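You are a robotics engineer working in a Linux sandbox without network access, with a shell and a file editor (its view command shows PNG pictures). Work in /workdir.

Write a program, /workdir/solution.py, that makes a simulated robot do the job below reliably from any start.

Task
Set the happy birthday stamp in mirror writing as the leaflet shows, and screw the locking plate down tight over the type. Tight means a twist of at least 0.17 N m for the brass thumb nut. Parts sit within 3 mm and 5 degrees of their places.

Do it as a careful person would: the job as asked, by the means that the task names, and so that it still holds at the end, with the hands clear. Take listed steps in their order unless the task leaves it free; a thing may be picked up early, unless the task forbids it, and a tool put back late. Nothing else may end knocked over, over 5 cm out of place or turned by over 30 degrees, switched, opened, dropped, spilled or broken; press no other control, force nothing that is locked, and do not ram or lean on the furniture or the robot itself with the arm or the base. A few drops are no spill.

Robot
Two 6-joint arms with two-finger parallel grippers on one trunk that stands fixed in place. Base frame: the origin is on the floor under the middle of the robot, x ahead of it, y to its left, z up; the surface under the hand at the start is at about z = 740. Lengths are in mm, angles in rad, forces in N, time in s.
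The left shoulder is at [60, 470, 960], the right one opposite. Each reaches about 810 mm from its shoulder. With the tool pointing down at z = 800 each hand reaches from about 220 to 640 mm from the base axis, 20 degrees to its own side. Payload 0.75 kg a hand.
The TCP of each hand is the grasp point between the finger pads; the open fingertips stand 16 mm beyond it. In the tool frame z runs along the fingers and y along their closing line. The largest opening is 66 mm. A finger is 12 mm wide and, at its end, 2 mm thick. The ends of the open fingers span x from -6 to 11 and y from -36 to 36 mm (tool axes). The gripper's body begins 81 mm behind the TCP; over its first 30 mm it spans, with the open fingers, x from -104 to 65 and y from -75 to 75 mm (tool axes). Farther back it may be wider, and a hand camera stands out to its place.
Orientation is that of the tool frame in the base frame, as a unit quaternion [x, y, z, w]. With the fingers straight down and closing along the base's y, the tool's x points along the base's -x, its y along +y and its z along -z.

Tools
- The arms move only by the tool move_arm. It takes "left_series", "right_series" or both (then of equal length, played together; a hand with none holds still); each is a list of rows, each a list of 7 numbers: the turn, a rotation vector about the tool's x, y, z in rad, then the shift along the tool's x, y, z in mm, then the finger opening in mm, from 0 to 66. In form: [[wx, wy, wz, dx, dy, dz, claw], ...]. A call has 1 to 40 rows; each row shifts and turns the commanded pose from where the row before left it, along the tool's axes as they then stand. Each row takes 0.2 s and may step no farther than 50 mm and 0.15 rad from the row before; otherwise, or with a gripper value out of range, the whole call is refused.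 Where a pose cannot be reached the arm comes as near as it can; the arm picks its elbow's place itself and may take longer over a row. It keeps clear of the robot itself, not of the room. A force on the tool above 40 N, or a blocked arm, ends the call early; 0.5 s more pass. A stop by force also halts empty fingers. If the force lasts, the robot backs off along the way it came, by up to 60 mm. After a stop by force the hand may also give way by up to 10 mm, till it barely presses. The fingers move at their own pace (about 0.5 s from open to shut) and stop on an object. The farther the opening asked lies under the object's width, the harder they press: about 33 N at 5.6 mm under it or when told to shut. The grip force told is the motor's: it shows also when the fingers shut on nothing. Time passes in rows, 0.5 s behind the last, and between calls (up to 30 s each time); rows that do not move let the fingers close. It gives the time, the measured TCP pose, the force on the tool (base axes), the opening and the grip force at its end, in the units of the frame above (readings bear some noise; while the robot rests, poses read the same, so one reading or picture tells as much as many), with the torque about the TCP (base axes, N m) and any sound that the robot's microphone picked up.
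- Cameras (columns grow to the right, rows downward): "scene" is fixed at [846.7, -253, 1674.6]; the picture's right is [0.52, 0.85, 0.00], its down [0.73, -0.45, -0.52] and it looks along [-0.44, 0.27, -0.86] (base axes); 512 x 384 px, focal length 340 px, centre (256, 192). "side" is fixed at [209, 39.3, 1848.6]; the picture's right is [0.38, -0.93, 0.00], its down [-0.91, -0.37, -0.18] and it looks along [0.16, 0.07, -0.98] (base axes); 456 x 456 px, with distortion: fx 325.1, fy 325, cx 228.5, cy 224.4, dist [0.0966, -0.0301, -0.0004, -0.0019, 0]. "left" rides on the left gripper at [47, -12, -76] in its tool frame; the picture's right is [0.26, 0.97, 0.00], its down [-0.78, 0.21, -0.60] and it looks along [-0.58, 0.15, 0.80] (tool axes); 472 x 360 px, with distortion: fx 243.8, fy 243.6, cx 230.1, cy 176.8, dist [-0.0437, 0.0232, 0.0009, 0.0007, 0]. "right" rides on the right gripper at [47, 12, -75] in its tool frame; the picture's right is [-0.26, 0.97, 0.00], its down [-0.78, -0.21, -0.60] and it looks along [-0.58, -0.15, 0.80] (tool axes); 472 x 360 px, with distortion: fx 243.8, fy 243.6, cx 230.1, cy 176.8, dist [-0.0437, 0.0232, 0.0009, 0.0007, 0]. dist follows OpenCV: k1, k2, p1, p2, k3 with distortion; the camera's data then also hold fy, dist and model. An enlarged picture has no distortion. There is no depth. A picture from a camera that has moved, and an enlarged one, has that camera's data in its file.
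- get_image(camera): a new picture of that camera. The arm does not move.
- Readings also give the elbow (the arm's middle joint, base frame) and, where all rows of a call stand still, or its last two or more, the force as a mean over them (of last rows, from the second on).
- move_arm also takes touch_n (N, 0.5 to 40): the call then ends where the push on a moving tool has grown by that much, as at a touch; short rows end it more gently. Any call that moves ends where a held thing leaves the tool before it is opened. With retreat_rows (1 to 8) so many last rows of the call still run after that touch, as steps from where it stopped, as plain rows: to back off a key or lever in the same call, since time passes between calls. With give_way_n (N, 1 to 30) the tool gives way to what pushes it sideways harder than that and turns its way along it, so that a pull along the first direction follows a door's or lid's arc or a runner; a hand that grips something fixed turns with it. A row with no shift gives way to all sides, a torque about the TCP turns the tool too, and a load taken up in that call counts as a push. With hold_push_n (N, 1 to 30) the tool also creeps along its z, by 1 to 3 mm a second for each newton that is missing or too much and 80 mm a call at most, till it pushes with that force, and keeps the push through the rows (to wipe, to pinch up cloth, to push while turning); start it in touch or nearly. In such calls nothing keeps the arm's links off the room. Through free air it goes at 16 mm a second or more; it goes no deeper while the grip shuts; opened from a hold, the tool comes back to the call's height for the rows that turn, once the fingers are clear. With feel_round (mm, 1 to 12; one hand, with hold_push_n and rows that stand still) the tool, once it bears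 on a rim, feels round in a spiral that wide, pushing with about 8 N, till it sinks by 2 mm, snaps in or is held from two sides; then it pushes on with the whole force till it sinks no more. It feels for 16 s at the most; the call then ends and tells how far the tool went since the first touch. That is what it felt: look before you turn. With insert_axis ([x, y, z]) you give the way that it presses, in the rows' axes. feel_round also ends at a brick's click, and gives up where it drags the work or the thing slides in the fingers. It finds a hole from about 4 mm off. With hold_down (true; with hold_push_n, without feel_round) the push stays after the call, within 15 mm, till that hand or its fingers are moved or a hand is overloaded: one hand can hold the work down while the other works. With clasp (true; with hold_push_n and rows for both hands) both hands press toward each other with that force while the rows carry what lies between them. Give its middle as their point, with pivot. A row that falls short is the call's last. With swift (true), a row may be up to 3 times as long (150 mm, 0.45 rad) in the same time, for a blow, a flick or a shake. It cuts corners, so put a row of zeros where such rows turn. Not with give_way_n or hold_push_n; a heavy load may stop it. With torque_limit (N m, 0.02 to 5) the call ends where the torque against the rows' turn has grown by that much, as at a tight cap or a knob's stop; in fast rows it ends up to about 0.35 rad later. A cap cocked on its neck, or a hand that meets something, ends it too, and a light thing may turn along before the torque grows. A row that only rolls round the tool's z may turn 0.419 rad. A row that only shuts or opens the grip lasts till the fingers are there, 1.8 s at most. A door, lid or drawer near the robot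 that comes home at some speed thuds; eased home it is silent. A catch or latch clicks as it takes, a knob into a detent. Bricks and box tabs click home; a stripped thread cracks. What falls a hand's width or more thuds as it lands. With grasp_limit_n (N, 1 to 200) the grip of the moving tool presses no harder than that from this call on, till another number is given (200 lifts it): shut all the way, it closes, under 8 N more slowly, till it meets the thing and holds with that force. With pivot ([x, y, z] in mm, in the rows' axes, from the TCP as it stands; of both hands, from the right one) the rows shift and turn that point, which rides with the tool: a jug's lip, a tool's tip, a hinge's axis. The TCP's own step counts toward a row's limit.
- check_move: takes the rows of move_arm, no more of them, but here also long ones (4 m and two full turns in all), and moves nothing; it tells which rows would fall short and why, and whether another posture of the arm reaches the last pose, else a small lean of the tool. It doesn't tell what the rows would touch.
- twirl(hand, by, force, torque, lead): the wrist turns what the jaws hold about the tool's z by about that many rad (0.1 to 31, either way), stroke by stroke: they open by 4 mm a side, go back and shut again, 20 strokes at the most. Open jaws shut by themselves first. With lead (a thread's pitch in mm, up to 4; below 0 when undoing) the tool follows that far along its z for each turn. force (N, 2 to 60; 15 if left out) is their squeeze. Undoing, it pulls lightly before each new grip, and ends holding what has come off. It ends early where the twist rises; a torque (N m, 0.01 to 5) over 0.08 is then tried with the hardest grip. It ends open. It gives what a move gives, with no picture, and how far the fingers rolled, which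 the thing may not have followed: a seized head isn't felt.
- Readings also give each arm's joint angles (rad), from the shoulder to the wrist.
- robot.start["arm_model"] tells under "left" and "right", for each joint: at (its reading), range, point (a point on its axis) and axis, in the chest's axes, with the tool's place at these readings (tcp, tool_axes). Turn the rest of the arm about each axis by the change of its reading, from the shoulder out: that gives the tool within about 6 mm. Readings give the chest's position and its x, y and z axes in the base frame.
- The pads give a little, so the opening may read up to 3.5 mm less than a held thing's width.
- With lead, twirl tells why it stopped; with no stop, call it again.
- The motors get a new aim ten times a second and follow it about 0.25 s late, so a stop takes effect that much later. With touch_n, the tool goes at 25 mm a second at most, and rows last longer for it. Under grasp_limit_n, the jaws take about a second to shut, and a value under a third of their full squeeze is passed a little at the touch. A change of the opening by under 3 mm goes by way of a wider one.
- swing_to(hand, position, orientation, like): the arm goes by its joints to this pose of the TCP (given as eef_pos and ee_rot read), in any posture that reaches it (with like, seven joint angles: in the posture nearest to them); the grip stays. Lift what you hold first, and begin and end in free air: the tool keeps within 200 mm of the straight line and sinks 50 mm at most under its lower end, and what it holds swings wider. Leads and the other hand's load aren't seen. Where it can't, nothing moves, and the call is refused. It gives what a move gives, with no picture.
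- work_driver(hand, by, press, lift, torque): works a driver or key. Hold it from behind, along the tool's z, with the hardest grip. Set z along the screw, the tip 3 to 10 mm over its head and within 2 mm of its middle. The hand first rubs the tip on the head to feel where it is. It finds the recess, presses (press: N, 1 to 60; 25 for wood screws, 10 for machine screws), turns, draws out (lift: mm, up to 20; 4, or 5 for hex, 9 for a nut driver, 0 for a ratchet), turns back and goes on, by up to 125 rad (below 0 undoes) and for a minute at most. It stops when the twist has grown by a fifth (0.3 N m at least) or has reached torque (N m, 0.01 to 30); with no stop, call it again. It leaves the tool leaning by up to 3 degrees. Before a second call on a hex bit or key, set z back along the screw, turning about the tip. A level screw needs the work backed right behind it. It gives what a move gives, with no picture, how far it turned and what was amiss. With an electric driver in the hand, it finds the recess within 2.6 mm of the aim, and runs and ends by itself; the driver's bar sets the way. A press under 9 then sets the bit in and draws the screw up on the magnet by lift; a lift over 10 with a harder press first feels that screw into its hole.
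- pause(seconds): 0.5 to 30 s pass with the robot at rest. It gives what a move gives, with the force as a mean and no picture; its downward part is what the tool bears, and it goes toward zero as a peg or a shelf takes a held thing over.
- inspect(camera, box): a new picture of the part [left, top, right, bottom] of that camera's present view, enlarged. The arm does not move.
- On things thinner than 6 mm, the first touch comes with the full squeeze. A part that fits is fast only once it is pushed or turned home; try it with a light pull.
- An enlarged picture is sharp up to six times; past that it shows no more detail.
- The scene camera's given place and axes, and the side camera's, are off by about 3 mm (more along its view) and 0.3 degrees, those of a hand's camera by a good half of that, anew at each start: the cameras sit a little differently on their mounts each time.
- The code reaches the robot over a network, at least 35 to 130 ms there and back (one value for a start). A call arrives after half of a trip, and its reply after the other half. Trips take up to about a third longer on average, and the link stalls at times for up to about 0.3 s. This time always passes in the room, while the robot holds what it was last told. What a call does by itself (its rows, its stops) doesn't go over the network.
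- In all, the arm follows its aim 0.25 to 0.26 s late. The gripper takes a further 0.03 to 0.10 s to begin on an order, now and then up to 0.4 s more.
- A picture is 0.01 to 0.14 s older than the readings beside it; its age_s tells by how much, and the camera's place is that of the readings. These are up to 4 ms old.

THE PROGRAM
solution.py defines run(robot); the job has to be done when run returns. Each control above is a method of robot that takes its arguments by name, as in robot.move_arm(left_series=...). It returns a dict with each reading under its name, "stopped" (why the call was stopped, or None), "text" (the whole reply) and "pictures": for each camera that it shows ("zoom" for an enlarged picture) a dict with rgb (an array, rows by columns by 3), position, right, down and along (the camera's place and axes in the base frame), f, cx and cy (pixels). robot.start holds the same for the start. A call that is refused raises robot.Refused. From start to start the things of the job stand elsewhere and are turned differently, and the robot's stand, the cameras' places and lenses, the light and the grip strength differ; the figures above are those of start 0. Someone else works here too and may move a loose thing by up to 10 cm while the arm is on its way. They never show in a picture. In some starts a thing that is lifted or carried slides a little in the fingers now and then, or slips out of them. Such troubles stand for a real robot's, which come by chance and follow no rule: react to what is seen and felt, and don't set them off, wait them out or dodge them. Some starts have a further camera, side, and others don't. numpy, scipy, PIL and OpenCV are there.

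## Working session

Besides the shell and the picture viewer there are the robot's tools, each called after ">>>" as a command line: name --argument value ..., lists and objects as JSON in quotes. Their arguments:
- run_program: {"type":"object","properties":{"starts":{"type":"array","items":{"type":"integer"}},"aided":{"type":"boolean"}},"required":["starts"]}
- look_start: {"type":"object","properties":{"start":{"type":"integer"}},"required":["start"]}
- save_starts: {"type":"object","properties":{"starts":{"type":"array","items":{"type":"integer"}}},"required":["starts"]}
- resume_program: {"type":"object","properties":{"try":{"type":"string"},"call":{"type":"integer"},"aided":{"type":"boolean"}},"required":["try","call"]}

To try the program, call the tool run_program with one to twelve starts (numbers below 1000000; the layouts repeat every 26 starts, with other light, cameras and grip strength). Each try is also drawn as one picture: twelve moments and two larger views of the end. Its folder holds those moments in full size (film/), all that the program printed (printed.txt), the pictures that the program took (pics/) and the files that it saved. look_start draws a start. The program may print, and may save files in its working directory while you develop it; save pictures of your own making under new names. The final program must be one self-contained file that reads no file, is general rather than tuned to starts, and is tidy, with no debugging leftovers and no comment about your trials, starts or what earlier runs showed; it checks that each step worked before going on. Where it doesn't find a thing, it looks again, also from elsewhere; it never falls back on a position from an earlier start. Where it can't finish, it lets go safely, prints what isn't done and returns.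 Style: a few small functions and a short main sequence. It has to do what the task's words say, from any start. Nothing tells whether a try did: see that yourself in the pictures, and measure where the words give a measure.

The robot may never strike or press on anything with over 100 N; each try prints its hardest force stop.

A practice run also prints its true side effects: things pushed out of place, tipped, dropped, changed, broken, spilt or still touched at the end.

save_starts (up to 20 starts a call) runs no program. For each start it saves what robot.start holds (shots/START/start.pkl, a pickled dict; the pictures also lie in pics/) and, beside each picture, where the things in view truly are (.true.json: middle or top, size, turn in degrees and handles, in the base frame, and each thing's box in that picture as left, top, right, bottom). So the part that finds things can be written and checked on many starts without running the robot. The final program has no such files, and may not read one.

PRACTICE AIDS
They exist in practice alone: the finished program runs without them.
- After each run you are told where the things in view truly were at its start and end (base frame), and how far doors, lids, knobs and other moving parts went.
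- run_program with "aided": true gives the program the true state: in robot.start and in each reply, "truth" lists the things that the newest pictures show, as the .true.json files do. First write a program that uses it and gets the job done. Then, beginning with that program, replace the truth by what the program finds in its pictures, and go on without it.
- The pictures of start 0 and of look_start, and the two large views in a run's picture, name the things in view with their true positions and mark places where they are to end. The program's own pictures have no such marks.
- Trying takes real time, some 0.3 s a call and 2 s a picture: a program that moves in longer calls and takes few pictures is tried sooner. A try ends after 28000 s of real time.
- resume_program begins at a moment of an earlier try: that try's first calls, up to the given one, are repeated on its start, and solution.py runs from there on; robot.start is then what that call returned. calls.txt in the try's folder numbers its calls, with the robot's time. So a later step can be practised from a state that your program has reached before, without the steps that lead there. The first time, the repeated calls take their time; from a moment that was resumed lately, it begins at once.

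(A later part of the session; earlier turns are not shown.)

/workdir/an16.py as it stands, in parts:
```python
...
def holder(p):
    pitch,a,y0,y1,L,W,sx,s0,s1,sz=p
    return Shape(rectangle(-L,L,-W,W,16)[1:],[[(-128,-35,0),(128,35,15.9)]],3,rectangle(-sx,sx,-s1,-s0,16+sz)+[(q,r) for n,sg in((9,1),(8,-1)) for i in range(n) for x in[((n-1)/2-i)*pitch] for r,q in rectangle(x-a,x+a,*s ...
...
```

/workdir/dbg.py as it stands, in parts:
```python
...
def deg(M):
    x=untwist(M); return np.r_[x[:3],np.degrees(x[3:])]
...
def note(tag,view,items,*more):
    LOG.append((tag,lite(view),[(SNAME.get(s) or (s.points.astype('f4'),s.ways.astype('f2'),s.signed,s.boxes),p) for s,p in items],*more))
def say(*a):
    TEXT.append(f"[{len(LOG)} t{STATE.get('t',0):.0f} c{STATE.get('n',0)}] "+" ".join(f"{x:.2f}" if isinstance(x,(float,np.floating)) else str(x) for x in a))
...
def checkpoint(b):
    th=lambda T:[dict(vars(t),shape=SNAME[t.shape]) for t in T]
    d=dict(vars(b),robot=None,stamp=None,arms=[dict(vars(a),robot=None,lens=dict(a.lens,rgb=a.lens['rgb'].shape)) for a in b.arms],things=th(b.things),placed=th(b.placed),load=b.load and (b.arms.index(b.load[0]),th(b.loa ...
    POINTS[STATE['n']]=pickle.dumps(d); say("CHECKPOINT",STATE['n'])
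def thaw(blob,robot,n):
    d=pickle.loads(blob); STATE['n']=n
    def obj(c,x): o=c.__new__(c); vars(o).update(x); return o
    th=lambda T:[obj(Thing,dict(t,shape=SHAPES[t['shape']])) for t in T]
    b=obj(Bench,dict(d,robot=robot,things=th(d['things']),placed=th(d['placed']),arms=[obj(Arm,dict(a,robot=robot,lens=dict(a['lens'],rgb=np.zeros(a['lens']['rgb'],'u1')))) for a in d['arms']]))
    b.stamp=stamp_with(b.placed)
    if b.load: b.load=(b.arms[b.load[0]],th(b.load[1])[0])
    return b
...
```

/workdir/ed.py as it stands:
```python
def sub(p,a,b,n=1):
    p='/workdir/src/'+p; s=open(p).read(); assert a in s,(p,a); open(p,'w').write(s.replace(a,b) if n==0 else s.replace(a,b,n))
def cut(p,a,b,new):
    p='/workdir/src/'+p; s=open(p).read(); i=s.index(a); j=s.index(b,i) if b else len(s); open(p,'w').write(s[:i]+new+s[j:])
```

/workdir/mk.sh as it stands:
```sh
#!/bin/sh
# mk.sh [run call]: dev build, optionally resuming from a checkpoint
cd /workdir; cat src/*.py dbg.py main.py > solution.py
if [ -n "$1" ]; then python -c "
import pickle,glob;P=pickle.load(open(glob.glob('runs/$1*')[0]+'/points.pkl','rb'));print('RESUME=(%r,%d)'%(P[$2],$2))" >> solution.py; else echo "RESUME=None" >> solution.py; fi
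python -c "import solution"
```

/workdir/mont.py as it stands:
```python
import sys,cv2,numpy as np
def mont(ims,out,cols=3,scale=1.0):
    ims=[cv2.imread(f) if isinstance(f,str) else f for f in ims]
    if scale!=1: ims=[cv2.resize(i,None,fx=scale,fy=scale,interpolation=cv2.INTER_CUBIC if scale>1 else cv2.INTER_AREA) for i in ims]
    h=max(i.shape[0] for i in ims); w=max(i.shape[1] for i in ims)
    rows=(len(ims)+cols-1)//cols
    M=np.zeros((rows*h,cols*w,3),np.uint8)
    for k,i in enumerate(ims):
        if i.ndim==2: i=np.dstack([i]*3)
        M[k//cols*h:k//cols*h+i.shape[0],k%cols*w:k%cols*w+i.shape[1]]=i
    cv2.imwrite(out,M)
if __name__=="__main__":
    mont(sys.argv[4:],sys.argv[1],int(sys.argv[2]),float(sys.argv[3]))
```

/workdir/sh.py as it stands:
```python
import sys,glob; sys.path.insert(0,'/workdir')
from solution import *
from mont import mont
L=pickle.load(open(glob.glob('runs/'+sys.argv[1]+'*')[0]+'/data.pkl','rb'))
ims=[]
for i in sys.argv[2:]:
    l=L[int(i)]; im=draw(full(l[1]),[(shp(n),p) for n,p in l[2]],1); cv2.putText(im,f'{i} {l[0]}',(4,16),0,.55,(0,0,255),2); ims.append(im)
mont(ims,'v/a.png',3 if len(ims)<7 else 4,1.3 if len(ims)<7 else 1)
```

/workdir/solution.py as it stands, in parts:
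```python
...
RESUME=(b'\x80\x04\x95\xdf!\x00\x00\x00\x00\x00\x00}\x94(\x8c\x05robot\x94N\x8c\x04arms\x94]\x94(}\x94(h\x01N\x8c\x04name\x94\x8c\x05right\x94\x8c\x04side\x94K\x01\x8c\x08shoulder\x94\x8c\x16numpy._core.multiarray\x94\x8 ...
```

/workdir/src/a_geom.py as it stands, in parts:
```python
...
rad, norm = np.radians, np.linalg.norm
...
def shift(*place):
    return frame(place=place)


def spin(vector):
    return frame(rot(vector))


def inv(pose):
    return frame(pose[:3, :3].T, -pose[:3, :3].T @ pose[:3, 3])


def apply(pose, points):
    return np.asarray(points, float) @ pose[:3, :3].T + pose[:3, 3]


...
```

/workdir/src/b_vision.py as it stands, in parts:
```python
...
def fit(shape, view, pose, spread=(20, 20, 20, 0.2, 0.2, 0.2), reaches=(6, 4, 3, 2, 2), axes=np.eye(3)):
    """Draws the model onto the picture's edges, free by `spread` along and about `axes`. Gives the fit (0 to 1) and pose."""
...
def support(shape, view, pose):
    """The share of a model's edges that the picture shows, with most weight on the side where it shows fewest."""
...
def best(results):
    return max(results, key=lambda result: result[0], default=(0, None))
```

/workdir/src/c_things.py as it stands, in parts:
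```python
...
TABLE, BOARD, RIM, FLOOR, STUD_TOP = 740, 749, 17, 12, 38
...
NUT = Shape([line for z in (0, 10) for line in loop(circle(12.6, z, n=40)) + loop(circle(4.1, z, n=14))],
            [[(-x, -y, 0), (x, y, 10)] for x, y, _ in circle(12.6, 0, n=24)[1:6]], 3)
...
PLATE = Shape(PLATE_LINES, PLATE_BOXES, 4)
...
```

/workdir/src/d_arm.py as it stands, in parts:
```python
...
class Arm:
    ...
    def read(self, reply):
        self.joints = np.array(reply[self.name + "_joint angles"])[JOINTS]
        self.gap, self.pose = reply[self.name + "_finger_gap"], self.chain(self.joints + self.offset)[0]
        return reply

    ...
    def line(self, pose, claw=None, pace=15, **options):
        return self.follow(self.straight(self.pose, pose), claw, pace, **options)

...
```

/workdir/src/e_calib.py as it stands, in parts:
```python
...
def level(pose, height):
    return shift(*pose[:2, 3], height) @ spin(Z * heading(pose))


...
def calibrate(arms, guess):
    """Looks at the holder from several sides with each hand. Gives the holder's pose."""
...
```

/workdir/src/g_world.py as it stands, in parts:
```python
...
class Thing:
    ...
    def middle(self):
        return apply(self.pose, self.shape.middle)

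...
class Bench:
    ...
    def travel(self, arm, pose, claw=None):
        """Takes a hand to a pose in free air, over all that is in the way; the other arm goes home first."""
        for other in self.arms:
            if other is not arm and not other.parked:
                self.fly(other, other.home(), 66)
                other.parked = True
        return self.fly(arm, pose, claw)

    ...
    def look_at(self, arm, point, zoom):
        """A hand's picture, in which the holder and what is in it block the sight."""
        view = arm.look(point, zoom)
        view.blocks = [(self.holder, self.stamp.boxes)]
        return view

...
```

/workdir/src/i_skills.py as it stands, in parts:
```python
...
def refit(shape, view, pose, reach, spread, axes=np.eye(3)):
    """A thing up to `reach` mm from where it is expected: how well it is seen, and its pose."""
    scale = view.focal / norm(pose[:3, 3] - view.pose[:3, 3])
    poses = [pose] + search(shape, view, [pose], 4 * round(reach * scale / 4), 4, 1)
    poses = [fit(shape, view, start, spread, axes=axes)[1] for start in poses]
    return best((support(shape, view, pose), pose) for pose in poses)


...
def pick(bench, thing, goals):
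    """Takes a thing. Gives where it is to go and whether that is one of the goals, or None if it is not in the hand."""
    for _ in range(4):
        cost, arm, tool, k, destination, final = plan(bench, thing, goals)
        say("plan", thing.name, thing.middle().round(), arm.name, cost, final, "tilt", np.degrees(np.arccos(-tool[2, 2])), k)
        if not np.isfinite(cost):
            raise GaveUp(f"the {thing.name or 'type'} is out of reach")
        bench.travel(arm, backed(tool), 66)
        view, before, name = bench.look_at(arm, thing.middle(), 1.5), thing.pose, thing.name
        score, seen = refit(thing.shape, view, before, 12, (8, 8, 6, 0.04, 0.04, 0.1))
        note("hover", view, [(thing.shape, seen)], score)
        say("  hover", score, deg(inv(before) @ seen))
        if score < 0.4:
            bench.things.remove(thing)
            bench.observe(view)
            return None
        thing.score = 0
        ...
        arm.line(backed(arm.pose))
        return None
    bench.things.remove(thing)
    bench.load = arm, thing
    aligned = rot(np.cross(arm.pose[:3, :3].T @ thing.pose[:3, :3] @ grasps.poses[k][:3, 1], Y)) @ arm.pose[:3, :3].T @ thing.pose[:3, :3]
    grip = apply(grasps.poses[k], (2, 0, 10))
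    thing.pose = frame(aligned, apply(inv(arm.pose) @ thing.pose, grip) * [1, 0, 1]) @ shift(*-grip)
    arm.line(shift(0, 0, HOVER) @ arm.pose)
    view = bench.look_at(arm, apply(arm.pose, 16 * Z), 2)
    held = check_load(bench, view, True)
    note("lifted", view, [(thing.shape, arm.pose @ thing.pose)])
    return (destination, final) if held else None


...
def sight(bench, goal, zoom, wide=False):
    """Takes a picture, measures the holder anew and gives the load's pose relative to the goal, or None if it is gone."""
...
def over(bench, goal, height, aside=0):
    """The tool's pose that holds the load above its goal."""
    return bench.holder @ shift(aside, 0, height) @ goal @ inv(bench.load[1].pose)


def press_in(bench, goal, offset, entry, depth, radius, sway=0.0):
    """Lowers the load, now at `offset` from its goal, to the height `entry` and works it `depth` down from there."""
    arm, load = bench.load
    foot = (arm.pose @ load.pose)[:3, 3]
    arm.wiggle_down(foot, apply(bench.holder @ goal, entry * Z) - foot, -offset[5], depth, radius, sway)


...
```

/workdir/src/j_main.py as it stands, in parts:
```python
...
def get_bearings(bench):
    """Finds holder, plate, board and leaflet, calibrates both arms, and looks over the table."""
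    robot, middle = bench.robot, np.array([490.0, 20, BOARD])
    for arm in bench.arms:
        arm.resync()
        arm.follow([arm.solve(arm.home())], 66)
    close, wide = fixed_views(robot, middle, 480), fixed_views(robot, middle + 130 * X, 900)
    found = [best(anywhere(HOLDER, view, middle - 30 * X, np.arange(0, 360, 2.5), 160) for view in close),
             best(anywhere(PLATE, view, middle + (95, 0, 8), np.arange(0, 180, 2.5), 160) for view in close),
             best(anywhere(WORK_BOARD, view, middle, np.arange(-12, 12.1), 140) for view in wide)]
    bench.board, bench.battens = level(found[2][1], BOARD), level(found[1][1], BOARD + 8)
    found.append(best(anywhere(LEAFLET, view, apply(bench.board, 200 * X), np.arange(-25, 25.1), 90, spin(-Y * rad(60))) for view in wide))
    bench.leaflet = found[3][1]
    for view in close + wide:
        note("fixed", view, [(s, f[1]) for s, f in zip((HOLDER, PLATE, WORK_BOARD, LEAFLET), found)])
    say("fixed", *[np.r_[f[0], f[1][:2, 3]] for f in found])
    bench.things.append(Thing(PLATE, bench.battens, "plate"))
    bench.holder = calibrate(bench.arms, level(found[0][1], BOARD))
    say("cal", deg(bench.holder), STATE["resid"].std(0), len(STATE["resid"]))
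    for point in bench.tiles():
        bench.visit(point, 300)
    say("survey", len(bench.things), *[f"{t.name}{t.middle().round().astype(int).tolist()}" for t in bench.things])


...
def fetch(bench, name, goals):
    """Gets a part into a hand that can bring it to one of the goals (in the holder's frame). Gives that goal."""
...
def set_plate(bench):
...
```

```bash
cd /workdir; cat > lg.sh <<'E'
#!/bin/sh
# compact log
grep -v "held\|settle\|CHECK" runs/$1*/log.txt | sed -E 's/holder ([0-9.]+) \[[^]]*\] load/h \1/; s/ +/ /g; s/np.float32//; s/(\.[0-9])[0-9]+/\1/g' | cut -c1-130
E
chmod +x lg.sh; ./lg.sh 024 | head -150
```

```text
[0 t0 c99] plan A [ 710. -249. 752.] right 21.1 False tilt 50.2 105
[1 t265 c101] hover 0.4 [-2.5 -3.3 -0.3 1.2 0.0 0.0]
[2 t279 c109] put [ 0.2 -0.6 -1.7 -0.3 -0.1 -0.0]
[3 t284 c113] stands 0.5 [ 1.6 0.4 -3.9 1.8 -0.8 -3.1]
[3 t284 c113] plan A [351. -27. 761.] right 1.4 True tilt 2.0 221
[4 t289 c115] hover 0.5 [-0.3 1.9 3.4 -1.7 0.7 3.0]
[5 t302 c123] h 0.7 [ 4.1 0.5 45.5 0.1 0.0 0.1]
[6 t304 c125] h 0.6 [ 2.6 0.5 9.8 0.1 -0.0 -0.2]
[7 t308 c127] h 0.6 [ 0.1 -0.5 -0.7 0.1 0.0 0.0]
[9 t312 c130] SET A 0.6 [-1.0 0.3 -0.6 -0.2 -0.4 -0.6] ((0.8), 'A')
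[9 t312 c130] plan H [ 285. -126. 764.] right 1.4 True tilt 0.5 221
[10 t318 c132] hover 0.5 [-2.1 1.0 2.5 -0.6 -0.1 -0.6]
[11 t330 c139] h 0.7 [ 2.5 0.5 46.2 0.1 -0.1 -0.4 ]
[12 t333 c141] h 0.7 [1.4 1.2 7.5 0.2 0.1 0.2]
[13 t338 c143] h 0.7 [ 0.1 0.4 0.1 -0.1 0.3 0.0]
[15 t341 c146] SET H 0.5 [ 0.2 0.6 -1.2 0.5 -0.4 -0.4] ((0.8), 'H')
[15 t341 c146] plan flower [406. 161. 760.] left 9.4 False tilt 0.5 219
[16 t351 c149] hover 0.5 [-0.6 0.3 5.0 -0.4 0.2 -1.0]
[17 t364 c158] put [-0.7 -0.0 -0.7 -0.0 0.0 -0.1 ]
[18 t368 c162] stands 0.5 [-1.0 0.3 -0.0 0.7 -0.5 0.8]
[18 t368 c162] plan flower [309. 2. 765.] right 1.4 True tilt 0.9 221
[19 t378 c165] hover 0.4 [-1.1 1.2 0.3 -0.7 0.0 -0.1]
[20 t390 c173] h 0.7 [ 2.1 0.1 42.3 0.1 0.2 0.4]
[21 t393 c175] h 0.6 [ 2.0 0.7 7.5 0.4 0.1 -0.2]
[22 t398 c177] h 0.6 [-0.2 -0.6 1.2 0.4 0.3 -0.0]
[24 t402 c180] SET flower 0.5 [-0.2 0.3 -0.3 0.2 -0.6 -0.1] ((0.5), 'flower')
[24 t402 c180] plan leaf [350. 85. 760.] right 3.4 True tilt 20.3 202
[25 t408 c182] hover 0.5 [-0.8 1.4 4.0 0.4 -0.4 0.1]
[26 t416 c188] h 0.7 [-1.3 0.5 40.2 0.3 0.2 0.6]
[27 t419 c190] h 0.7 [-2.1 -0.7 6.7 0.1 0.1 0.4]
[28 t424 c192] h 0.7 [ 0.6 -0.4 -0.4 0.6 -0.2 -0.3]
[30 t428 c195] SET leaf 0.5 [-0.5 -0.3 -0.6 -0.1 -0.7 -0.3] ((0.7), 'leaf')
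[30 t428 c195] plan P [291. -75. 761.] right 3.5 True tilt 0.5 220
[31 t431 c197] hover 0.5 [-1.5 0.9 3.7 -0.1 -0.6 0.0]
[32 t443 c204] h 0.7 [ 0.9 -0.4 44.8 0.3 0.2 -0.1]
[33 t446 c206] h 0.6 [-0.6 1.3 8.7 0.4 0.0 -0.2]
[34 t450 c208] h 0.6 [ 0.0 0.4 -0.0 0.7 0.0 0.3]
[36 t454 c211] SET P 0.5 [-1.5 0.5 -1.3 0.3 0.1 0.1] ((0.8), 'P')
[36 t454 c211] plan Y [ 326. -293. 763.] right 5.8 True tilt 10.2 338
[37 t461 c213] hover 0.5 [ 2.7 -1.3 3.1 -0.4 -0.3 -1.2]
[38 t472 c220] resync [ -0.3 -12.2 27.2 0.2 -15.3 -4.4]
[38 t473 c222] h 0.7 [-3.6 0.5 47.8 -0.0 0.2 0.2 ]
[39 t475 c224] h 0.7 [-1.6 0.4 11.2 0.4 0.1 0.1]
[40 t480 c226] h 0.7 [-0.4 0.3 -0.1 -0.0 -0.5 0.2 ]
[42 t483 c229] SET Y 0.0 [ 0.3 0.5 0.4 1.1 0.2 -0.2] ((0.8), 'Y')
[42 t483 c229] plan flower [424. 324. 759.] left 1.4 True tilt 9.9 210
[43 t492 c232] hover 0.6 [-1.1 0.3 5.6 0.3 -0.5 0.0]
[44 t504 c239] h 0.7 [ 0.3 -1.4 44.5 0.1 -0.2 0.4]
[45 t506 c241] h 0.6 [-0.5 -0.2 7.8 0.4 -0.1 -0.0]
[46 t511 c243] h 0.6 [ 0.1 0.1 -0.0 0.0 -0.1 -0.3]
[48 t515 c246] SET flower 0.5 [-0.2 -0.1 -0.5 0.2 0.6 0.8] ((0.6), 'flower')
[48 t515 c246] plan None [634. 222. 749.] left 150.5 False tilt 26.7 10
[49 t521 c248] hover 0.4 [0.0 6.5 0.5 0.4 1.0 0.5]
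[50 t533 c256] put [ 2.0 -1.7 -1.3 -0.1 -0.2 0.1]
[51 t537 c260] stands 0.4 [ 2.0 -1.9 -0.9 0.1 -0.2 0.2]
[51 t537 c260] plan None [308. 122. 757.] left 16.1 False tilt 58.1 133
[52 t545 c262] hover 0.6 [ 0.7 0.8 0.7 0.2 -0.8 -0.1 ]
[52 t545 c262] plan leaf [308. 123. 757.] left 18.1 False tilt 58.4 133
[53 t548 c264] hover 0.5 [-0.2 0.1 -0.4 -0.1 0.0 -0.1 ]
[54 t563 c272] put [ 3.3 -1.3 -2.8 0.2 -0.4 -0.0]
[55 t568 c276] stands 0.5 [ 3.4 -1.1 -2.5 -0.1 0.7 -1.8]
[55 t568 c276] plan leaf [309. 118. 762.] left 1.4 True tilt 0.7 344
[56 t572 c278] hover 0.5 [ 0.8 1.3 1.2 0.4 -0.5 2.1]
[57 t580 c284] h 0.7 [-4.3 -0.5 44.9 0.2 1.0 -0.2]
[58 t582 c286] h 0.7 [-1.0 -0.6 7.5 0.2 0.0 -0.1]
[59 t587 c288] h 0.7 [-0.1 0.3 0.3 0.0 -0.3 -0.0]
[61 t590 c291] SET leaf 0.5 [ 0.3 0.1 -0.9 -0.1 0.3 -0.2] ((0.7), 'leaf')
[61 t590 c291] plan T [503. 136. 761.] left 2.1 True tilt 9.8 210
[62 t601 c294] hover 0.6 [ 2.1 0.4 3.1 0.0 -0.3 0.1]
[63 t612 c301] h 0.5 [-3.8 -5.5 39.3 -0.2 0.6 -0.0]
[64 t614 c303] h 0.5 [ 0.7 0.5 9.0 0.0 0.2 -0.3]
[65 t619 c305] h 0.5 [ 4.7 3.9 7.8 0.7 -0.8 -0.0]
[66 t623 c308] h 0.5 [-0.1 0.6 8.6 -0.0 -0.1 -0.1]
[67 t628 c310] h 0.5 [ 0.3 0.5 1.3 0.3 -1.2 0.0]
[69 t632 c313] SET T 0.5 [-0.5 0.4 0.0 0.8 0.1 -0.3] ((0.8), 'T')
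[69 t632 c313] plan R [257. 246. 755.] left 11.8 True tilt 9.9 355
[70 t635 c315] hover 0.5 [ 0.3 1.6 -0.6 0.0 -1.5 0.0]
[71 t648 c322] h 0.7 [ 4.0 -1.2 46.1 -0.4 -0.2 -0.5]
[72 t651 c324] h 0.7 [ 3.7 -3.2 8.5 -0.4 -0.6 -0.6]
[73 t653 c326] h 0.6 [ 2.8 -2.8 6.6 -0.2 0.2 -0.0]
[74 t657 c328] h 0.6 [ 0.3 -0.6 2.6 0.6 0.9 -0.0]
[75 t661 c331] h 0.6 [ 1.4 0.4 9.3 0.3 -0.2 -0.1]
[76 t665 c333] h 0.6 [ 0.9 -0.1 -0.1 0.1 0.4 -0.0]
[78 t668 c336] SET R 0.5 [ 1.5 -0.2 -0.9 0.0 -1.1 0.0] ((0.9), 'R')
[78 t668 c336] plan I [ 486. -121. 762.] right 1.4 True tilt 0.4 221
[79 t678 c339] hover 0.5 [-1.4 1.6 1.8 0.3 -0.3 -0.4]
[80 t689 c345] h 0.6 [ 4.2 0.2 42.4 -0.6 0.6 -0.8]
[81 t692 c347] h 0.6 [ 3.1 -0.1 8.6 -0.5 -0.6 -0.2]
[82 t696 c349] h 0.6 [ 0.0 0.0 0.0 -0.1 0.1 0.1 ]
[84 t700 c352] SET I 0.5 [-0.7 0.3 -0.0 -0.5 -0. -0.5 ] ((0.8), 'I')
[84 t700 c352] plan B [ 508. -265. 762.] right 1.4 True tilt 0.4 221
[85 t708 c354] hover 0.5 [ 0.1 0.9 3.1 -0.1 0.7 -0.0]
[86 t722 c360] h 0.6 [ 3.0 1.2 46.2 -0.4 0.2 -0.6]
[87 t724 c362] h 0.6 [ 1.9 1.6 9.8 0.0 0.1 -0.3]
[88 t729 c364] h 0.5 [ 0.1 0.2 -0.1 -0.4 0.1 0.2]
[90 t732 c367] SET B 0.5 [-0.3 0.6 0.1 0.1 -0.2 0.7] ((0.7), 'B')
[90 t732 c367] plan H [514. 321. 759.] left 1.8 True tilt 9.6 334
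[91 t743 c370] hover 0.5 [-2.2 0.0 3.8 0.3 0.3 -1.3]
[93 t756 c377] plan H [513. 321. 760.] left 1.8 True tilt 9.7 334
[94 t766 c379] hover 0.6 [-1.5 -1.1 3.1 0.1 0.2 -0.8]
[96 t777 c385] plan H [512. 319. 763.] left 1.8 True tilt 9.6 334
[97 t787 c387] hover 0.5 [-1.9 -0.1 -0.7 0.1 0.3 -0.1]
[98 t799 c394] resync [ 2.9 -12.1 25.4 0.3 -18.0 -3.9]
[98 t800 c396] h 0.5 [ 1.9 0.8 46.6 0.2 0.0 0.4]
[99 t802 c398] h 0.5 [ 0.6 0.7 10.6 -0.1 0.3 -0.3]
[100 t807 c400] h 0.5 [-0.2 0.0 0.0 -0.0 0.0 -0.1]
[102 t810 c403] SET H 0.5 [ 0.5 0.3 -0.7 -0.2 -0.1 0.4] ((0.8), 'H')
[102 t810 c403] plan D [289. 66. 764.] left 1.5 True tilt 0.4 344
[103 t815 c405] hover 0.5 [-0.1 1.0 0.5 0.1 -0.2 0.4]
[104 t825 c412] h 0.6 [-1.7 2.4 45.5 -0.4 1.3 0.0]
[105 t828 c414] h 0.6 [-1.4 0.6 8.6 -0.2 0.0 0.1]
[106 t832 c416] h 0.5 [-0.4 -0.0 0.1 -0.4 -0.3 -0.2]
[108 t835 c419] SET D 0.5 [ 0. 0.2 -1.4 0.0 0.0 -0.9] ((0.8), 'D')
[108 t835 c419] plan A [456. 377. 753.] left 1.4 True tilt 0.3 220
[109 t839 c421] hover 0.5 [-0.3 0.5 1.4 0.1 -0.1 0.2]
[110 t852 c428] h 0.5 [-2.1 -1.8 45.2 -0.1 0.3 0.2]
[111 t855 c430] h 0.5 [-4.2 -1.7 6.9 -0.7 0.5 -0.2 ]
[112 t858 c433] h 0.5 [-1.9 -1.1 7.3 -0.2 0.3 -0.3]
[113 t863 c435] h 0.5 [ 0.4 0.0 -0.5 0.1 0.2 -0.6]
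[115 t866 c438] SET A 0.5 [ 0.1 -0.6 -1.5 0.9 -0.0 -0.1] ((0.7), 'A')
[115 t866 c438] plan Y [ 284. -337. 760.] right 9.4 False tilt 0.2 342
[116 t875 c441] hover 0.6 [ 1.5 -1.5 6.7 0. 0.1 -0.2 ]
[117 t889 c449] put [ 0.8 -0.0 -0.4 0.0 -0.1 0.2]
[118 t893 c453] stands 0.6 [ 1.4 -0.3 -0.0 -0.1 0.3 -0.2]
[118 t893 c453] plan Y [312. 2. 765.] left 1.4 True tilt 0.3 220
[119 t905 c456] hover 0.5 [-0.9 -0.7 -0.0 0.3 -0.7 0.8]
[120 t915 c462] h 0.6 [-2.1 0.8 43.1 0.1 0.1 0.2]
[121 t917 c464] h 0.4 [-1.4 1.1 8.9 -0.1 -0.1 -0.1]
[122 t922 c466] h 0.4 [ 0.2 0.3 -0.1 -0.5 -0.4 0.0]
[124 t925 c469] SET Y 0.4 [-1.0 0.2 1.4 0.6 -0.0 0.4] ((0.8), 'Y')
[124 t925 c469] plan plate [537. -14. 759.] right 7.0 True tilt 30.0 282
[125 t935 c472] hover 0.3 [-3.8 -8.7 0.3 -0.9 0.3 -0.2]
[128 t967 c479] resync [ -3.7 9.4 -23.5 0.3 18.2 3.1 ]
[144 t1115 c524] resync [ -4.3 10.5 -24.1 -1.4 15.4 0. ]
Traceback (most recent call last):
 File "solution.py", line 1250, in run
 try: f(Spy(robot))
 ~^^^^^^^^^^^^
 File "solution.py", line 1263, in run
 set_plate(bench)
 ~~~~~~~~~^^^^^^^
 File "solution.py", line 1181, in set_plate
 goal = fetch(bench, "plate", [shift(0, 0, FLOOR + 9) @ spin(Z * turn) for turn in (0, np.pi)])
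 File "solution.py", line 1153, in fetch
 thing = find(bench, name, apply(bench.holder, goals[0][:3, 3]), lost)
 File "solution.py", line 1146, in find
 raise GaveUp(f"no {name} is to be seen")
<run_path>.GaveUp: no plate is to be seen
```

```bash
cd /workdir; grep -n "c37[0-9]\]\|c38[0-9]\]" runs/024*/log.txt | cut -c1-140; grep CHECK runs/024*/log.txt | tail -2; python sh.py 024 90 91 92 121 123 124
```

```text
188:[91 t743 c370]   hover 0.57 [-2.2   0.09  3.86  0.31  0.37 -1.34]
189:[91 t746 c371]   settle [1.48 1.31 2.81]
190:[93 t756 c377] plan H [513. 321. 760.] left 1.89 True tilt 9.76 334
191:[94 t766 c379]   hover 0.60 [-1.51 -1.17  3.18  0.12  0.2  -0.86]
192:[94 t768 c380]   settle [0.79 0.8  0.93]
193:[96 t777 c385] plan H [512. 319. 763.] left 1.89 True tilt 9.63 334
194:[97 t787 c387]   hover 0.56 [-1.98 -0.18 -0.75  0.14  0.39 -0.17]
195:[97 t790 c388]   settle [0.41 0.94 3.19]
[115 t866 c438] CHECKPOINT 438
[124 t925 c469] CHECKPOINT 469
```

View /workdir/v/a.png

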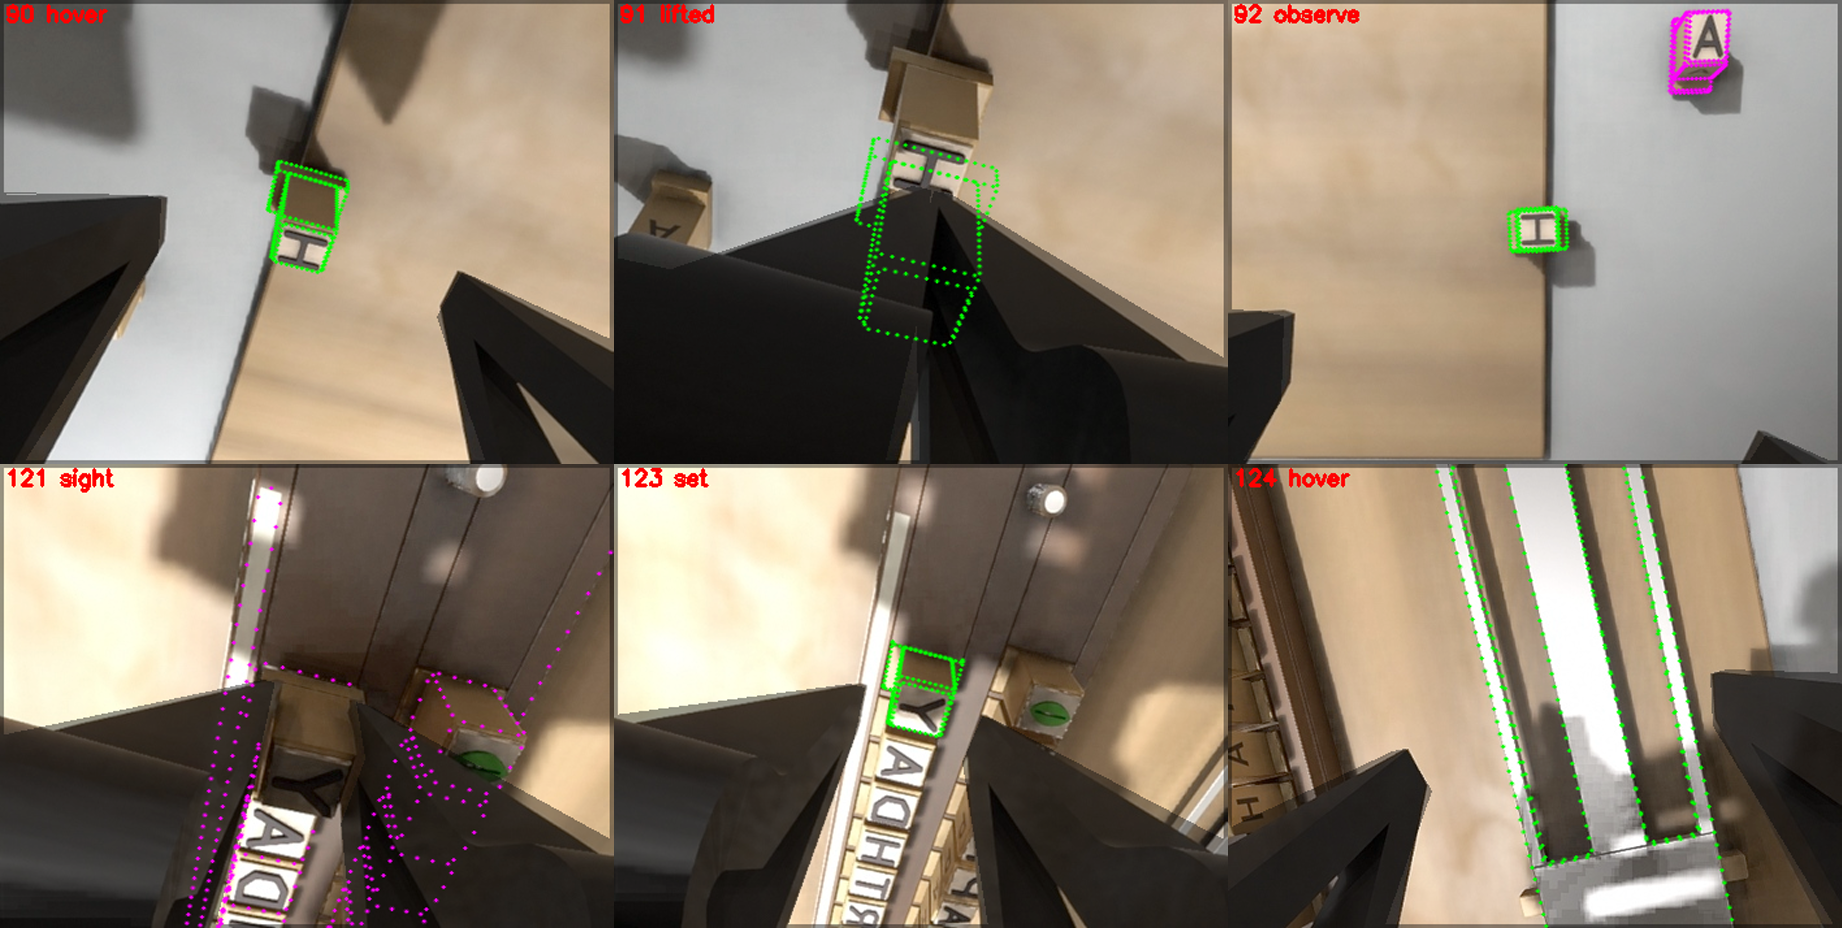

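```bash
cd /workdir; sed -n 369,393p runs/024*/calls.txt | tr '\n' ';'; ls runs/024*/pics | wc -l; grep "held" runs/024*/log.txt | awk '{print $NF}' | uniq | tr '\n' ' '; grep settle runs/024*/log.txt | sed 's/.*settle//' | tr '\n' ' '; grep -B1 held runs/024*/log.txt | grep -A1 settle | grep held | cut -c1-90; python sh.py 024 93 94 97
```

```text
369 743.3 s move_arm;370 743.6 s inspect;371 745.6 s move_arm;372 747.0 s move_arm;373 748.6 s move_arm;374 750.4 s move_arm;375 750.5 s inspect;376 756.5 s move_arm;377 756.6 s inspect;378 766.2 s move_arm;379 766.3 s inspect;380 768.3 s move_arm;381 769.5 s move_arm;382 771.3 s move_arm;383 771.4 s inspect;384 777.3 s move_arm;385 777.4 s inspect;386 787.3 s move_arm;387 787.4 s inspect;388 789.5 s move_arm;389 790.9 s move_arm;390 791.8 s move_arm;391 793.0 s move_arm;392 794.8 s move_arm;393 794.9 s inspect;312
12.90 13.90 13.80 13.70 14.20 13.80 13.70 13.90 13.80 13.70 13.90 14.00 12.70 12.90 13.80 13.90 13.80 13.70 13.90 14.00 13.90 14.00 13.90 13.70 13.60 13.70 13.80  [-0.09  0.87 -2.75]  [-1.96 -2.36 -3.89]  [0.92 1.89 1.9 ]  [2.38 0.09 3.04]  [-1.04 -2.83 -2.19]  [-0.8   0.03 -1.24]  [-0.66  2.38  1.56]  [3.12 3.85 3.87]  [2.74 0.4  1.78]  [1.53 0.39 0.61]  [ 0.28  3.19 -0.67]  [ 0.38 -0.83  1.69]  [1.33 1.43 2.48]  [ 1.67 -1.64  3.36]  [-0.72  0.12 -1.76]  [ 0.    0.77 -0.48]  [1.48 1.31 2.81]  [0.79 0.8  0.93]  [0.41 0.94 3.19]  [ 1.89 -1.14  0.1 ]  [1.44 0.35 0.22]  [ 1.1   1.36 -0.21]  [ 1.15 -0.03  0.46] [1 t272 c106]   held 0.64 [-0.77  0.48  0.75  0.5   0.47 -0.26] 12.90
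[4 t296 c121]   held 0.56 [ 0.77  0.34 -0.33 -0.33 -0.28 -0.18] 13.90
[10 t324 c137]   held 0.65 [-0.15  0.4  -1.7  -0.23 -0.45 -1.03] 13.80
[16 t358 c155]   held 0.34 [ 0.28  0.16 -0.81 -0.21 -0.91  0.4 ] 14.20
[19 t386 c171]   held 0.45 [ 0.38  0.29 -1.15 -0.39 -0.38  0.23] 13.80
[25 t413 c186]   held 0.62 [ 0.83  0.25 -0.89 -0.93 -0.33  0.22] 13.90
[31 t437 c202]   held 0.61 [-0.31  0.58 -1.18  0.41  0.63 -0.1 ] 13.70
[37 t468 c219]   held 0.70 [-1.29  0.08 -1.16  1.3   0.91 -0.15] 13.90
[43 t498 c237]   held 0.46 [ 0.89  0.29 -0.11  0.17 -1.01  0.24] 14.00
[49 t527 c253]   held 0.56 [ 0.51 -1.28  0.28  0.28 -0.56 -0.31] 12.70
[53 t555 c269]   held 0.54 [-0.27 -0.78 -2.24  0.27  0.05 -0.15] 12.90
[56 t578 c282]   held 0.44 [-0.6  -0.24  0.26  0.07  0.98  0.24] 13.80
[62 t607 c299]   held 0.61 [ 0.55  0.43 -0.36  0.52 -0.28  0.61] 13.90
[70 t642 c320]   held 0.51 [ 0.64 -0.21  0.75  0.24  2.71 -0.18] 13.70
[79 t683 c343]   held 0.64 [-0.15  0.39  0.47 -0.56 -0.6  -0.07] 13.90
[85 t714 c358]   held 0.60 [ 0.25  0.57 -0.24  0.04  0.27 -0.74] 14.00
[97 t795 c393]   held 0.69 [ 0.41 -0.48  1.46 -0.84  0.6   0.13] 14.00
[103 t820 c410]   held 0.52 [-0.11 -0.32 -1.41 -0.13  0.38 -0.32] 13.70
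[109 t845 c426]   held 0.55 [ 0.41  0.41  0.25 -0.05 -0.4  -0.19] 13.70
[116 t881 c446]   held 0.59 [-0.54 -0.64 -0.8  -0.21  0.95 -0.18] 13.80
[119 t910 c460]   held 0.54 [ 0.59  0.16 -1.59 -0.25 -0.29 -0.08] 13.80
```

View /workdir/v/a.png

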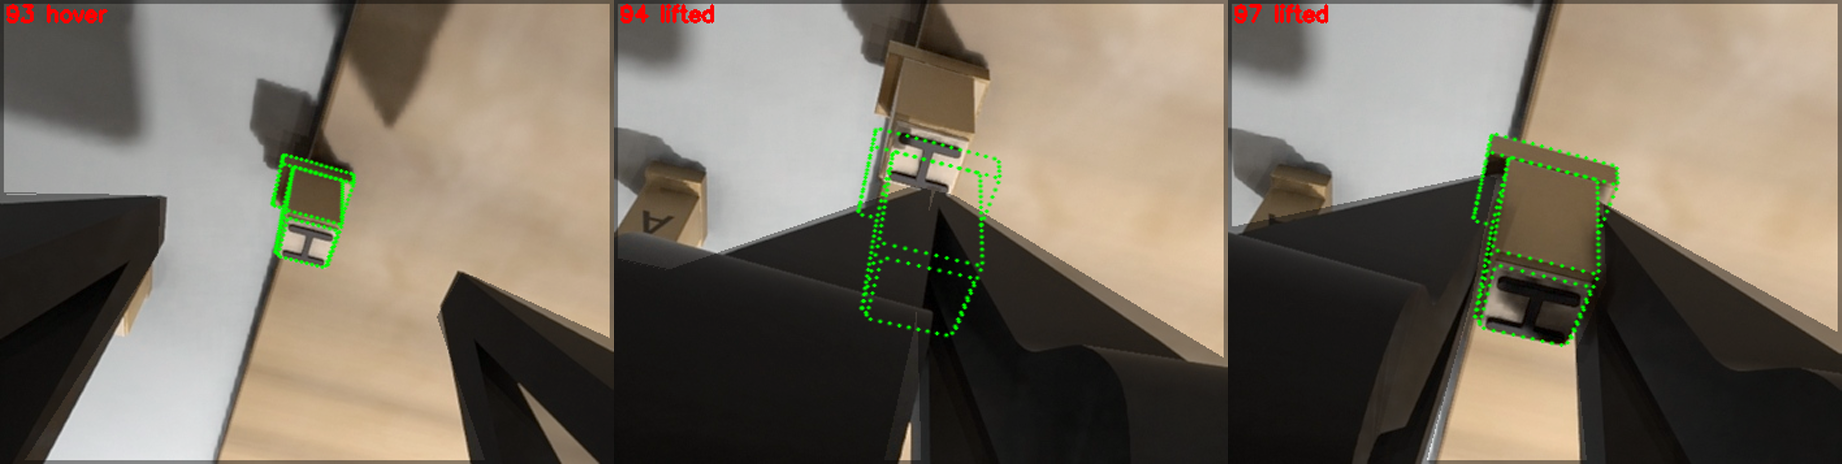

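```bash
cd /workdir; python - <<'E'
from ed import *
sub('i_skills.py','''    poses = [fit(shape, view, start, spread, axes=axes)[1] for start in poses]
    return best((support(shape, view, pose), pose) for pose in poses)''','''    found = [fit(shape, view, start, spread, axes=axes) for start in poses]
    return best(found if shape is PLATE else [(support(shape, view, pose), pose) for _, pose in found])''')
sub('i_skills.py','bench.look_at(arm, thing.middle(), 1.5), thing.pose','bench.look_at(arm, thing.middle(), zoom), thing.pose')
sub('i_skills.py','''    for _ in range(4):
        cost, arm''','''    zoom = 1 if thing.shape is PLATE else 1.5
    for _ in range(4):
        cost, arm''')
sub('i_skills.py','''    view = bench.look_at(arm, apply(arm.pose, 16 * Z), 2)
    held''','''    view = bench.look_at(arm, apply(arm.pose, 16 * Z), zoom ** 1.7)
    held''')
sub('j_main.py','''    bench.things.append(Thing(PLATE, bench.battens, "plate"))
    bench.holder = calibrate(bench.arms, level(found[0][1], BOARD))
''','''    bench.holder = calibrate(bench.arms, level(found[0][1], BOARD))
    error = shift(*(bench.holder - found[0][1])[:2, 3], 0)
    bench.board, bench.battens, bench.leaflet = error @ bench.board, error @ bench.battens, error @ bench.leaflet
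    bench.things.append(Thing(PLATE, bench.battens, "plate"))
''')
E
cat > main.py <<'E'
@dev
def run(robot):
    bench=thaw(RESUME[0],robot,RESUME[1])
    set_plate(bench)
    goal=fetch(bench,"nut",[shift(112,0,STUD_TOP)@spin(Z*a) for a in rad(np.arange(0,360,30))])
    arm,load=bench.load; checkpoint(bench)
    bench.travel(arm,over(bench,goal,25)); o=sight(bench,goal,1.3,True)
    arm.line(over(bench,goal,4)); o=sight(bench,goal,1.5); STATE['goal']=goal; say(repr(goal.tolist())); checkpoint(bench)
    press_in(bench,goal,o,0,4,1.8); o=sight(bench,goal,1.5); checkpoint(bench)
    for i in range(3):
        r=arm.read(robot.twirl(hand=arm.name,by=6.3,lead=1.0)); say(r['stopped'],arm.gap)
        v=bench.look_at(arm,apply(arm.pose,16*Z),2); sc,p=refit(NUT,v,arm.pose@load.pose,5,(3,3,5,.05,.05,.01)); note('nut',v,[(NUT,p)]); say('nut',sc,deg(inv(bench.holder@goal)@p),deg(inv(bench.holder@goal)@arm.pose))
E
./mk.sh 024 469
```

```text
(no output)
```

>>> resume_program --try "024_start0" --call 469

```text
start 0: the program ran to its end; ended at 1044 s after 57 calls; force stops 1, the hardest at 40 N; side effects: type leaf9 on the floor; type d15 on the floor; picture: runs/025_start0/film.png
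truly, at the start (base frame, mm): greeting stamp holder middle [410.0, -15.0, 768.0], turned -90.0 degrees; leaf type middle [345.0, 86.0, 766.0], turned -137.0 degrees; flower type middle [418.0, 324.0, 766.0], turned 56.0 degrees; letter h type middle [508.0, 321.0, 766.0], turned 2.0 degrees; letter a type middle [450.0, 377.0, 757.0], turned 92.0 degrees; letter p type middle [286.0, -76.0, 766.0], turned 42.0 degrees; letter p type middle [339.0, -137.0, 766.0], turned 25.0 degrees; letter y type middle [323.0, -293.0, 766.0], turned -84.0 degrees; flower type middle [400.0, 162.0, 766.0], turned 42.0 degrees; leaf type middle [628.0, 224.0, 755.0], turned -82.0 degrees; letter b type middle [504.0, -262.0, 766.0], turned 144.0 degrees; letter i type middle [481.0, -119.0, 766.0], turned -117.0 degrees; letter r type middle [250.0, 247.0, 757.0], turned 103.0 degrees; letter t type middle [497.0, 137.0, 766.0], turned 172.0 degrees; letter h type middle [281.0, -127.0, 766.0], turned 63.0 degrees; letter d type middle [284.0, 67.0, 766.0], turned 171.0 degrees
truly, at the end (base frame, mm): greeting stamp holder middle [310.0, 75.0, 768.0], turned -4.0 degrees; leaf type middle [396.0, 152.0, 758.0], turned -21.0 degrees; flower type middle [170.0, 158.0, 53.0], turned 139.0 degrees; letter h type middle [493.0, 356.0, 749.0], turned 24.0 degrees; letter a type middle [450.0, 377.0, 757.0], turned 92.0 degrees; letter p type middle [289.0, 137.0, 766.0], turned 21.0 degrees; letter p type middle [312.0, 129.0, 766.0], turned 12.0 degrees; letter y type middle [259.0, 133.0, 747.0], turned 84.0 degrees; flower type middle [368.0, 142.0, 758.0], turned -1.0 degrees; leaf type middle [87.0, 246.0, 7.0], turned 139.0 degrees; letter b type middle [373.0, -94.0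, 756.0], turned 105.0 degrees; letter i type middle [351.0, 60.0, 774.0], turned 176.0 degrees; letter r type middle [317.0, 99.0, 774.0], turned 41.0 degrees; letter t type middle [299.0, 90.0, 774.0], turned 165.0 degrees; letter h type middle [353.0, 118.0, 766.0], turned -2.0 degrees; letter d type middle [191.0, -239.0, 7.0], turned 62.0 degrees
cpu 10 t 1044.3
```

```bash
cd /workdir; cat runs/025*/log.txt | cut -c1-330 | head -70
```

```text
[0 t0 c469] CHECKPOINT 469
[0 t0 c469] plan plate [537. -14. 759.] right 7.03 True tilt 30.00 282
[0 t933 c470] resync [-94.45  -7.06 -26.58  56.04   0.66 -76.98]
[1 t938 c473]   hover 0.80 [-4.17 -8.48  0.18 -0.85 -0.4  -0.36]
[1 t941 c474]   settle [-3.33 -1.   -5.07]
[1 t945 c478]   held 0.67 [ 1.04 -0.18 -0.99  0.28  0.29  0.67] 58.00
[2 t945 c478] CHECKPOINT 478
[2 t948 c480]   held 0.67 [-0.14  0.08 -0.29  0.08  0.15  0.09] 58.00
[2 t948 c480]   holder 0.15 [ 3.53 -3.99  4.88  0.01  0.03  0.06] load [ 3.56 -4.57 33.12  0.31  0.03  0.01]
[3 t949 c482]   held 0.68 [ 0.03  0.06 -0.06 -0.08  0.09  0.04] 58.00
[3 t949 c482]   holder 0.16 [-3.64 -1.9   0.52 -0.04  0.02 -0.32] load [-4.28 -2.25 23.97  0.21  0.16  0.21]
[4 t951 c484]   held 0.68 [-0.    0.   -0.02 -0.09  0.07 -0.  ] 58.00
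[4 t951 c484]   holder 0.13 [-0.77 -2.79  0.85  0.01  0.05  0.45] load [-1.88 -2.06 23.18  0.32  0.24 -0.49]
[5 t956 c486]   held 0.75 [-0.06  0.06 -0.15 -0.09  0.2   0.04] 58.00
[5 t956 c486]   holder 0.22 [ 1.42 -1.04  0.02 -0.16  0.27 -0.67] load [ 2.27  0.82 16.85  0.57  0.13  0.59]
[6 t960 c488]   held 0.74 [-0.01 -0.2   0.04  0.2  -0.23 -0.1 ] 58.00
[6 t960 c488]   holder 0.23 [-4.58  1.27 -2.52 -0.03  0.17 -0.65] load [-4.3  -0.45 14.63  0.58  0.73  0.38]
[7 t964 c490]   held 0.53 [-0.1   0.35  0.04  0.04 -0.94  0.1 ] 58.00
[7 t964 c490]   holder 0.16 [-0.95 -1.12 -1.54  0.04  0.14 -0.03] load [-1.13  0.07  6.48  1.3  -1.13 -0.02]
[8 t969 c492]   held 0.82 [ 0.37 -0.5   2.33  0.21 -5.45 -0.21] 58.00
[8 t969 c492]   holder 0.18 [ 5.76  0.97 -1.24  0.31  0.09  0.29] load [ 5.75 -0.2   4.1   1.52 -6.75 -0.4 ]
[9 t974 c494]   held 0.78 [-0.02 -0.    0.14  0.02 -0.76 -0.  ] 58.00
[9 t974 c494]   holder 0.17 [ 1.59  1.14 -0.81 -0.12  0.16  0.03] load [ 6.   -0.44  4.71  0.85 -6.31  0.03]
[10 t978 c496]   held 0.78 [-0.    0.05  0.34  0.02 -0.83  0.05] 58.00
[10 t978 c496]   holder 0.19 [-0.15 -0.07 -0.28 -0.18  0.23  0.1 ] load [ 5.59 -0.48  3.92  0.49 -6.   -0.1 ]
[11 t982 c498]   held 0.67 [ 0.05 -0.08  0.44 -0.05 -0.51 -0.32] 58.00
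[11 t982 c498]   holder 0.18 [-0.44  1.   -0.74 -0.14  0.14  0.01] load [ 3.22 -0.69  3.55 -0.33 -5.33 -0.24]
[12 t987 c500]   held 0.61 [-0.02  0.02  0.37 -0.04 -0.2  -0.33] 58.00
[12 t987 c500]   holder 0.18 [ 0.86  1.3  -1.77 -0.05  0.1  -0.31] load [ 2.22 -0.58  3.44 -0.56 -4.82 -0.16]
[13 t991 c502]   held 0.59 [-0.03 -0.01  0.39 -0.02 -0.14 -0.19] 58.00
[13 t991 c502]   holder 0.23 [-3.61  0.94 -4.22 -0.16  0.21 -0.05] load [-1.23 -0.73  8.37 -0.92 -4.57 -0.22]
[14 t996 c504]   held 0.28 [-0.01 -0.26  0.16 -0.03  0.38  0.19] 58.30
[14 t996 c504]   holder 0.19 [ 5.74  1.43 -0.08  0.02  0.05 -0.02] load [ 2.08 -0.67 -1.49 -0.59 -4.49 -0.41]
[16 t1000 c507] SET plate 0.51 [-0.66 -0.08  1.55  0.35  0.92 -1.27]
[16 t1000 c507] CHECKPOINT 507
[16 t1000 c507] plan nut [352. -71. 746.] right 0.46 True tilt 0.35 77
[17 t1005 c509]   hover 0.58 [-1.39 -1.09  5.69 -1.62  0.07  0.02]
[17 t1007 c510]   settle [-0.59 -3.11 -1.66]
[17 t1010 c514]   held 0.57 [ 1.09 -0.05  0.93  0.52 -1.4  -0.  ] 23.50
[18 t1010 c514] CHECKPOINT 514
[18 t1015 c516]   held 0.75 [-0.21  0.22  0.32  0.01 -0.06  0.  ] 23.50
[18 t1015 c516]   holder 0.20 [ 0.31 -1.07 -5.31  0.07  0.17  0.62] load [-1.58  0.84 28.63 -0.34 -0.   -0.67]
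[19 t1017 c518]   held 0.67 [ 0.   -0.02 -0.02  0.02  0.03 -0.  ] 23.50
[19 t1017 c518]   holder 0.15 [ 0.47 -1.34  0.68  0.02  0.1   0.36] load [-0.75  1.45  3.62  0.19  0.32 -0.29]
[20 t1017 c518] [[0.9999999999999992, 1.178108037704314e-16, -3.4151003528130216e-17, 111.99999999999991], [1.178108037704314e-16, 1.0000000000000004, -6.658393988933027e-17, 5.684341886080802e-14], [-3.4151003528130216e-17, -6.658393988933027e-17, 1.0000000000000002, 38.0], [0.0, 0.0, 0.0, 1.0]]
[20 t1017 c518] CHECKPOINT 518
[20 t1021 c520]   held 0.60 [ 0.02 -0.06  0.02  0.02  0.02 -0.  ] 23.50
[20 t1021 c520]   holder 0.13 [-0.39 -1.26 -0.44 -0.05 -0.04 -0.03] load [ 0.77 -1.94 -7.44 -0.67 -0.21  0.32]
[21 t1021 c520] CHECKPOINT 520
[21 t1040 c521] the grip shut on nothing 0.00
[22 t1040 c522] nut 0.05 [  1.39   0.34  -4.87   2.86   1.88 150.91] [  0.79   0.66  13.58 177.28 -21.86  -1.04]
[22 t1042 c523] the jaws are shut, and hold nothing 0.00
[23 t1042 c524] nut 0.05 [  1.     0.87  -3.8    3.59   1.64 150.92] [  0.26   1.2   14.06 177.35 -21.87  -1.18]
[23 t1044 c525] the jaws are shut, and hold nothing 0.00
[24 t1044 c526] nut 0.04 [  0.89   0.85  -4.12   3.06   1.57 150.92] [  0.26   1.2   14.06 177.35 -21.87  -1.18]
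```

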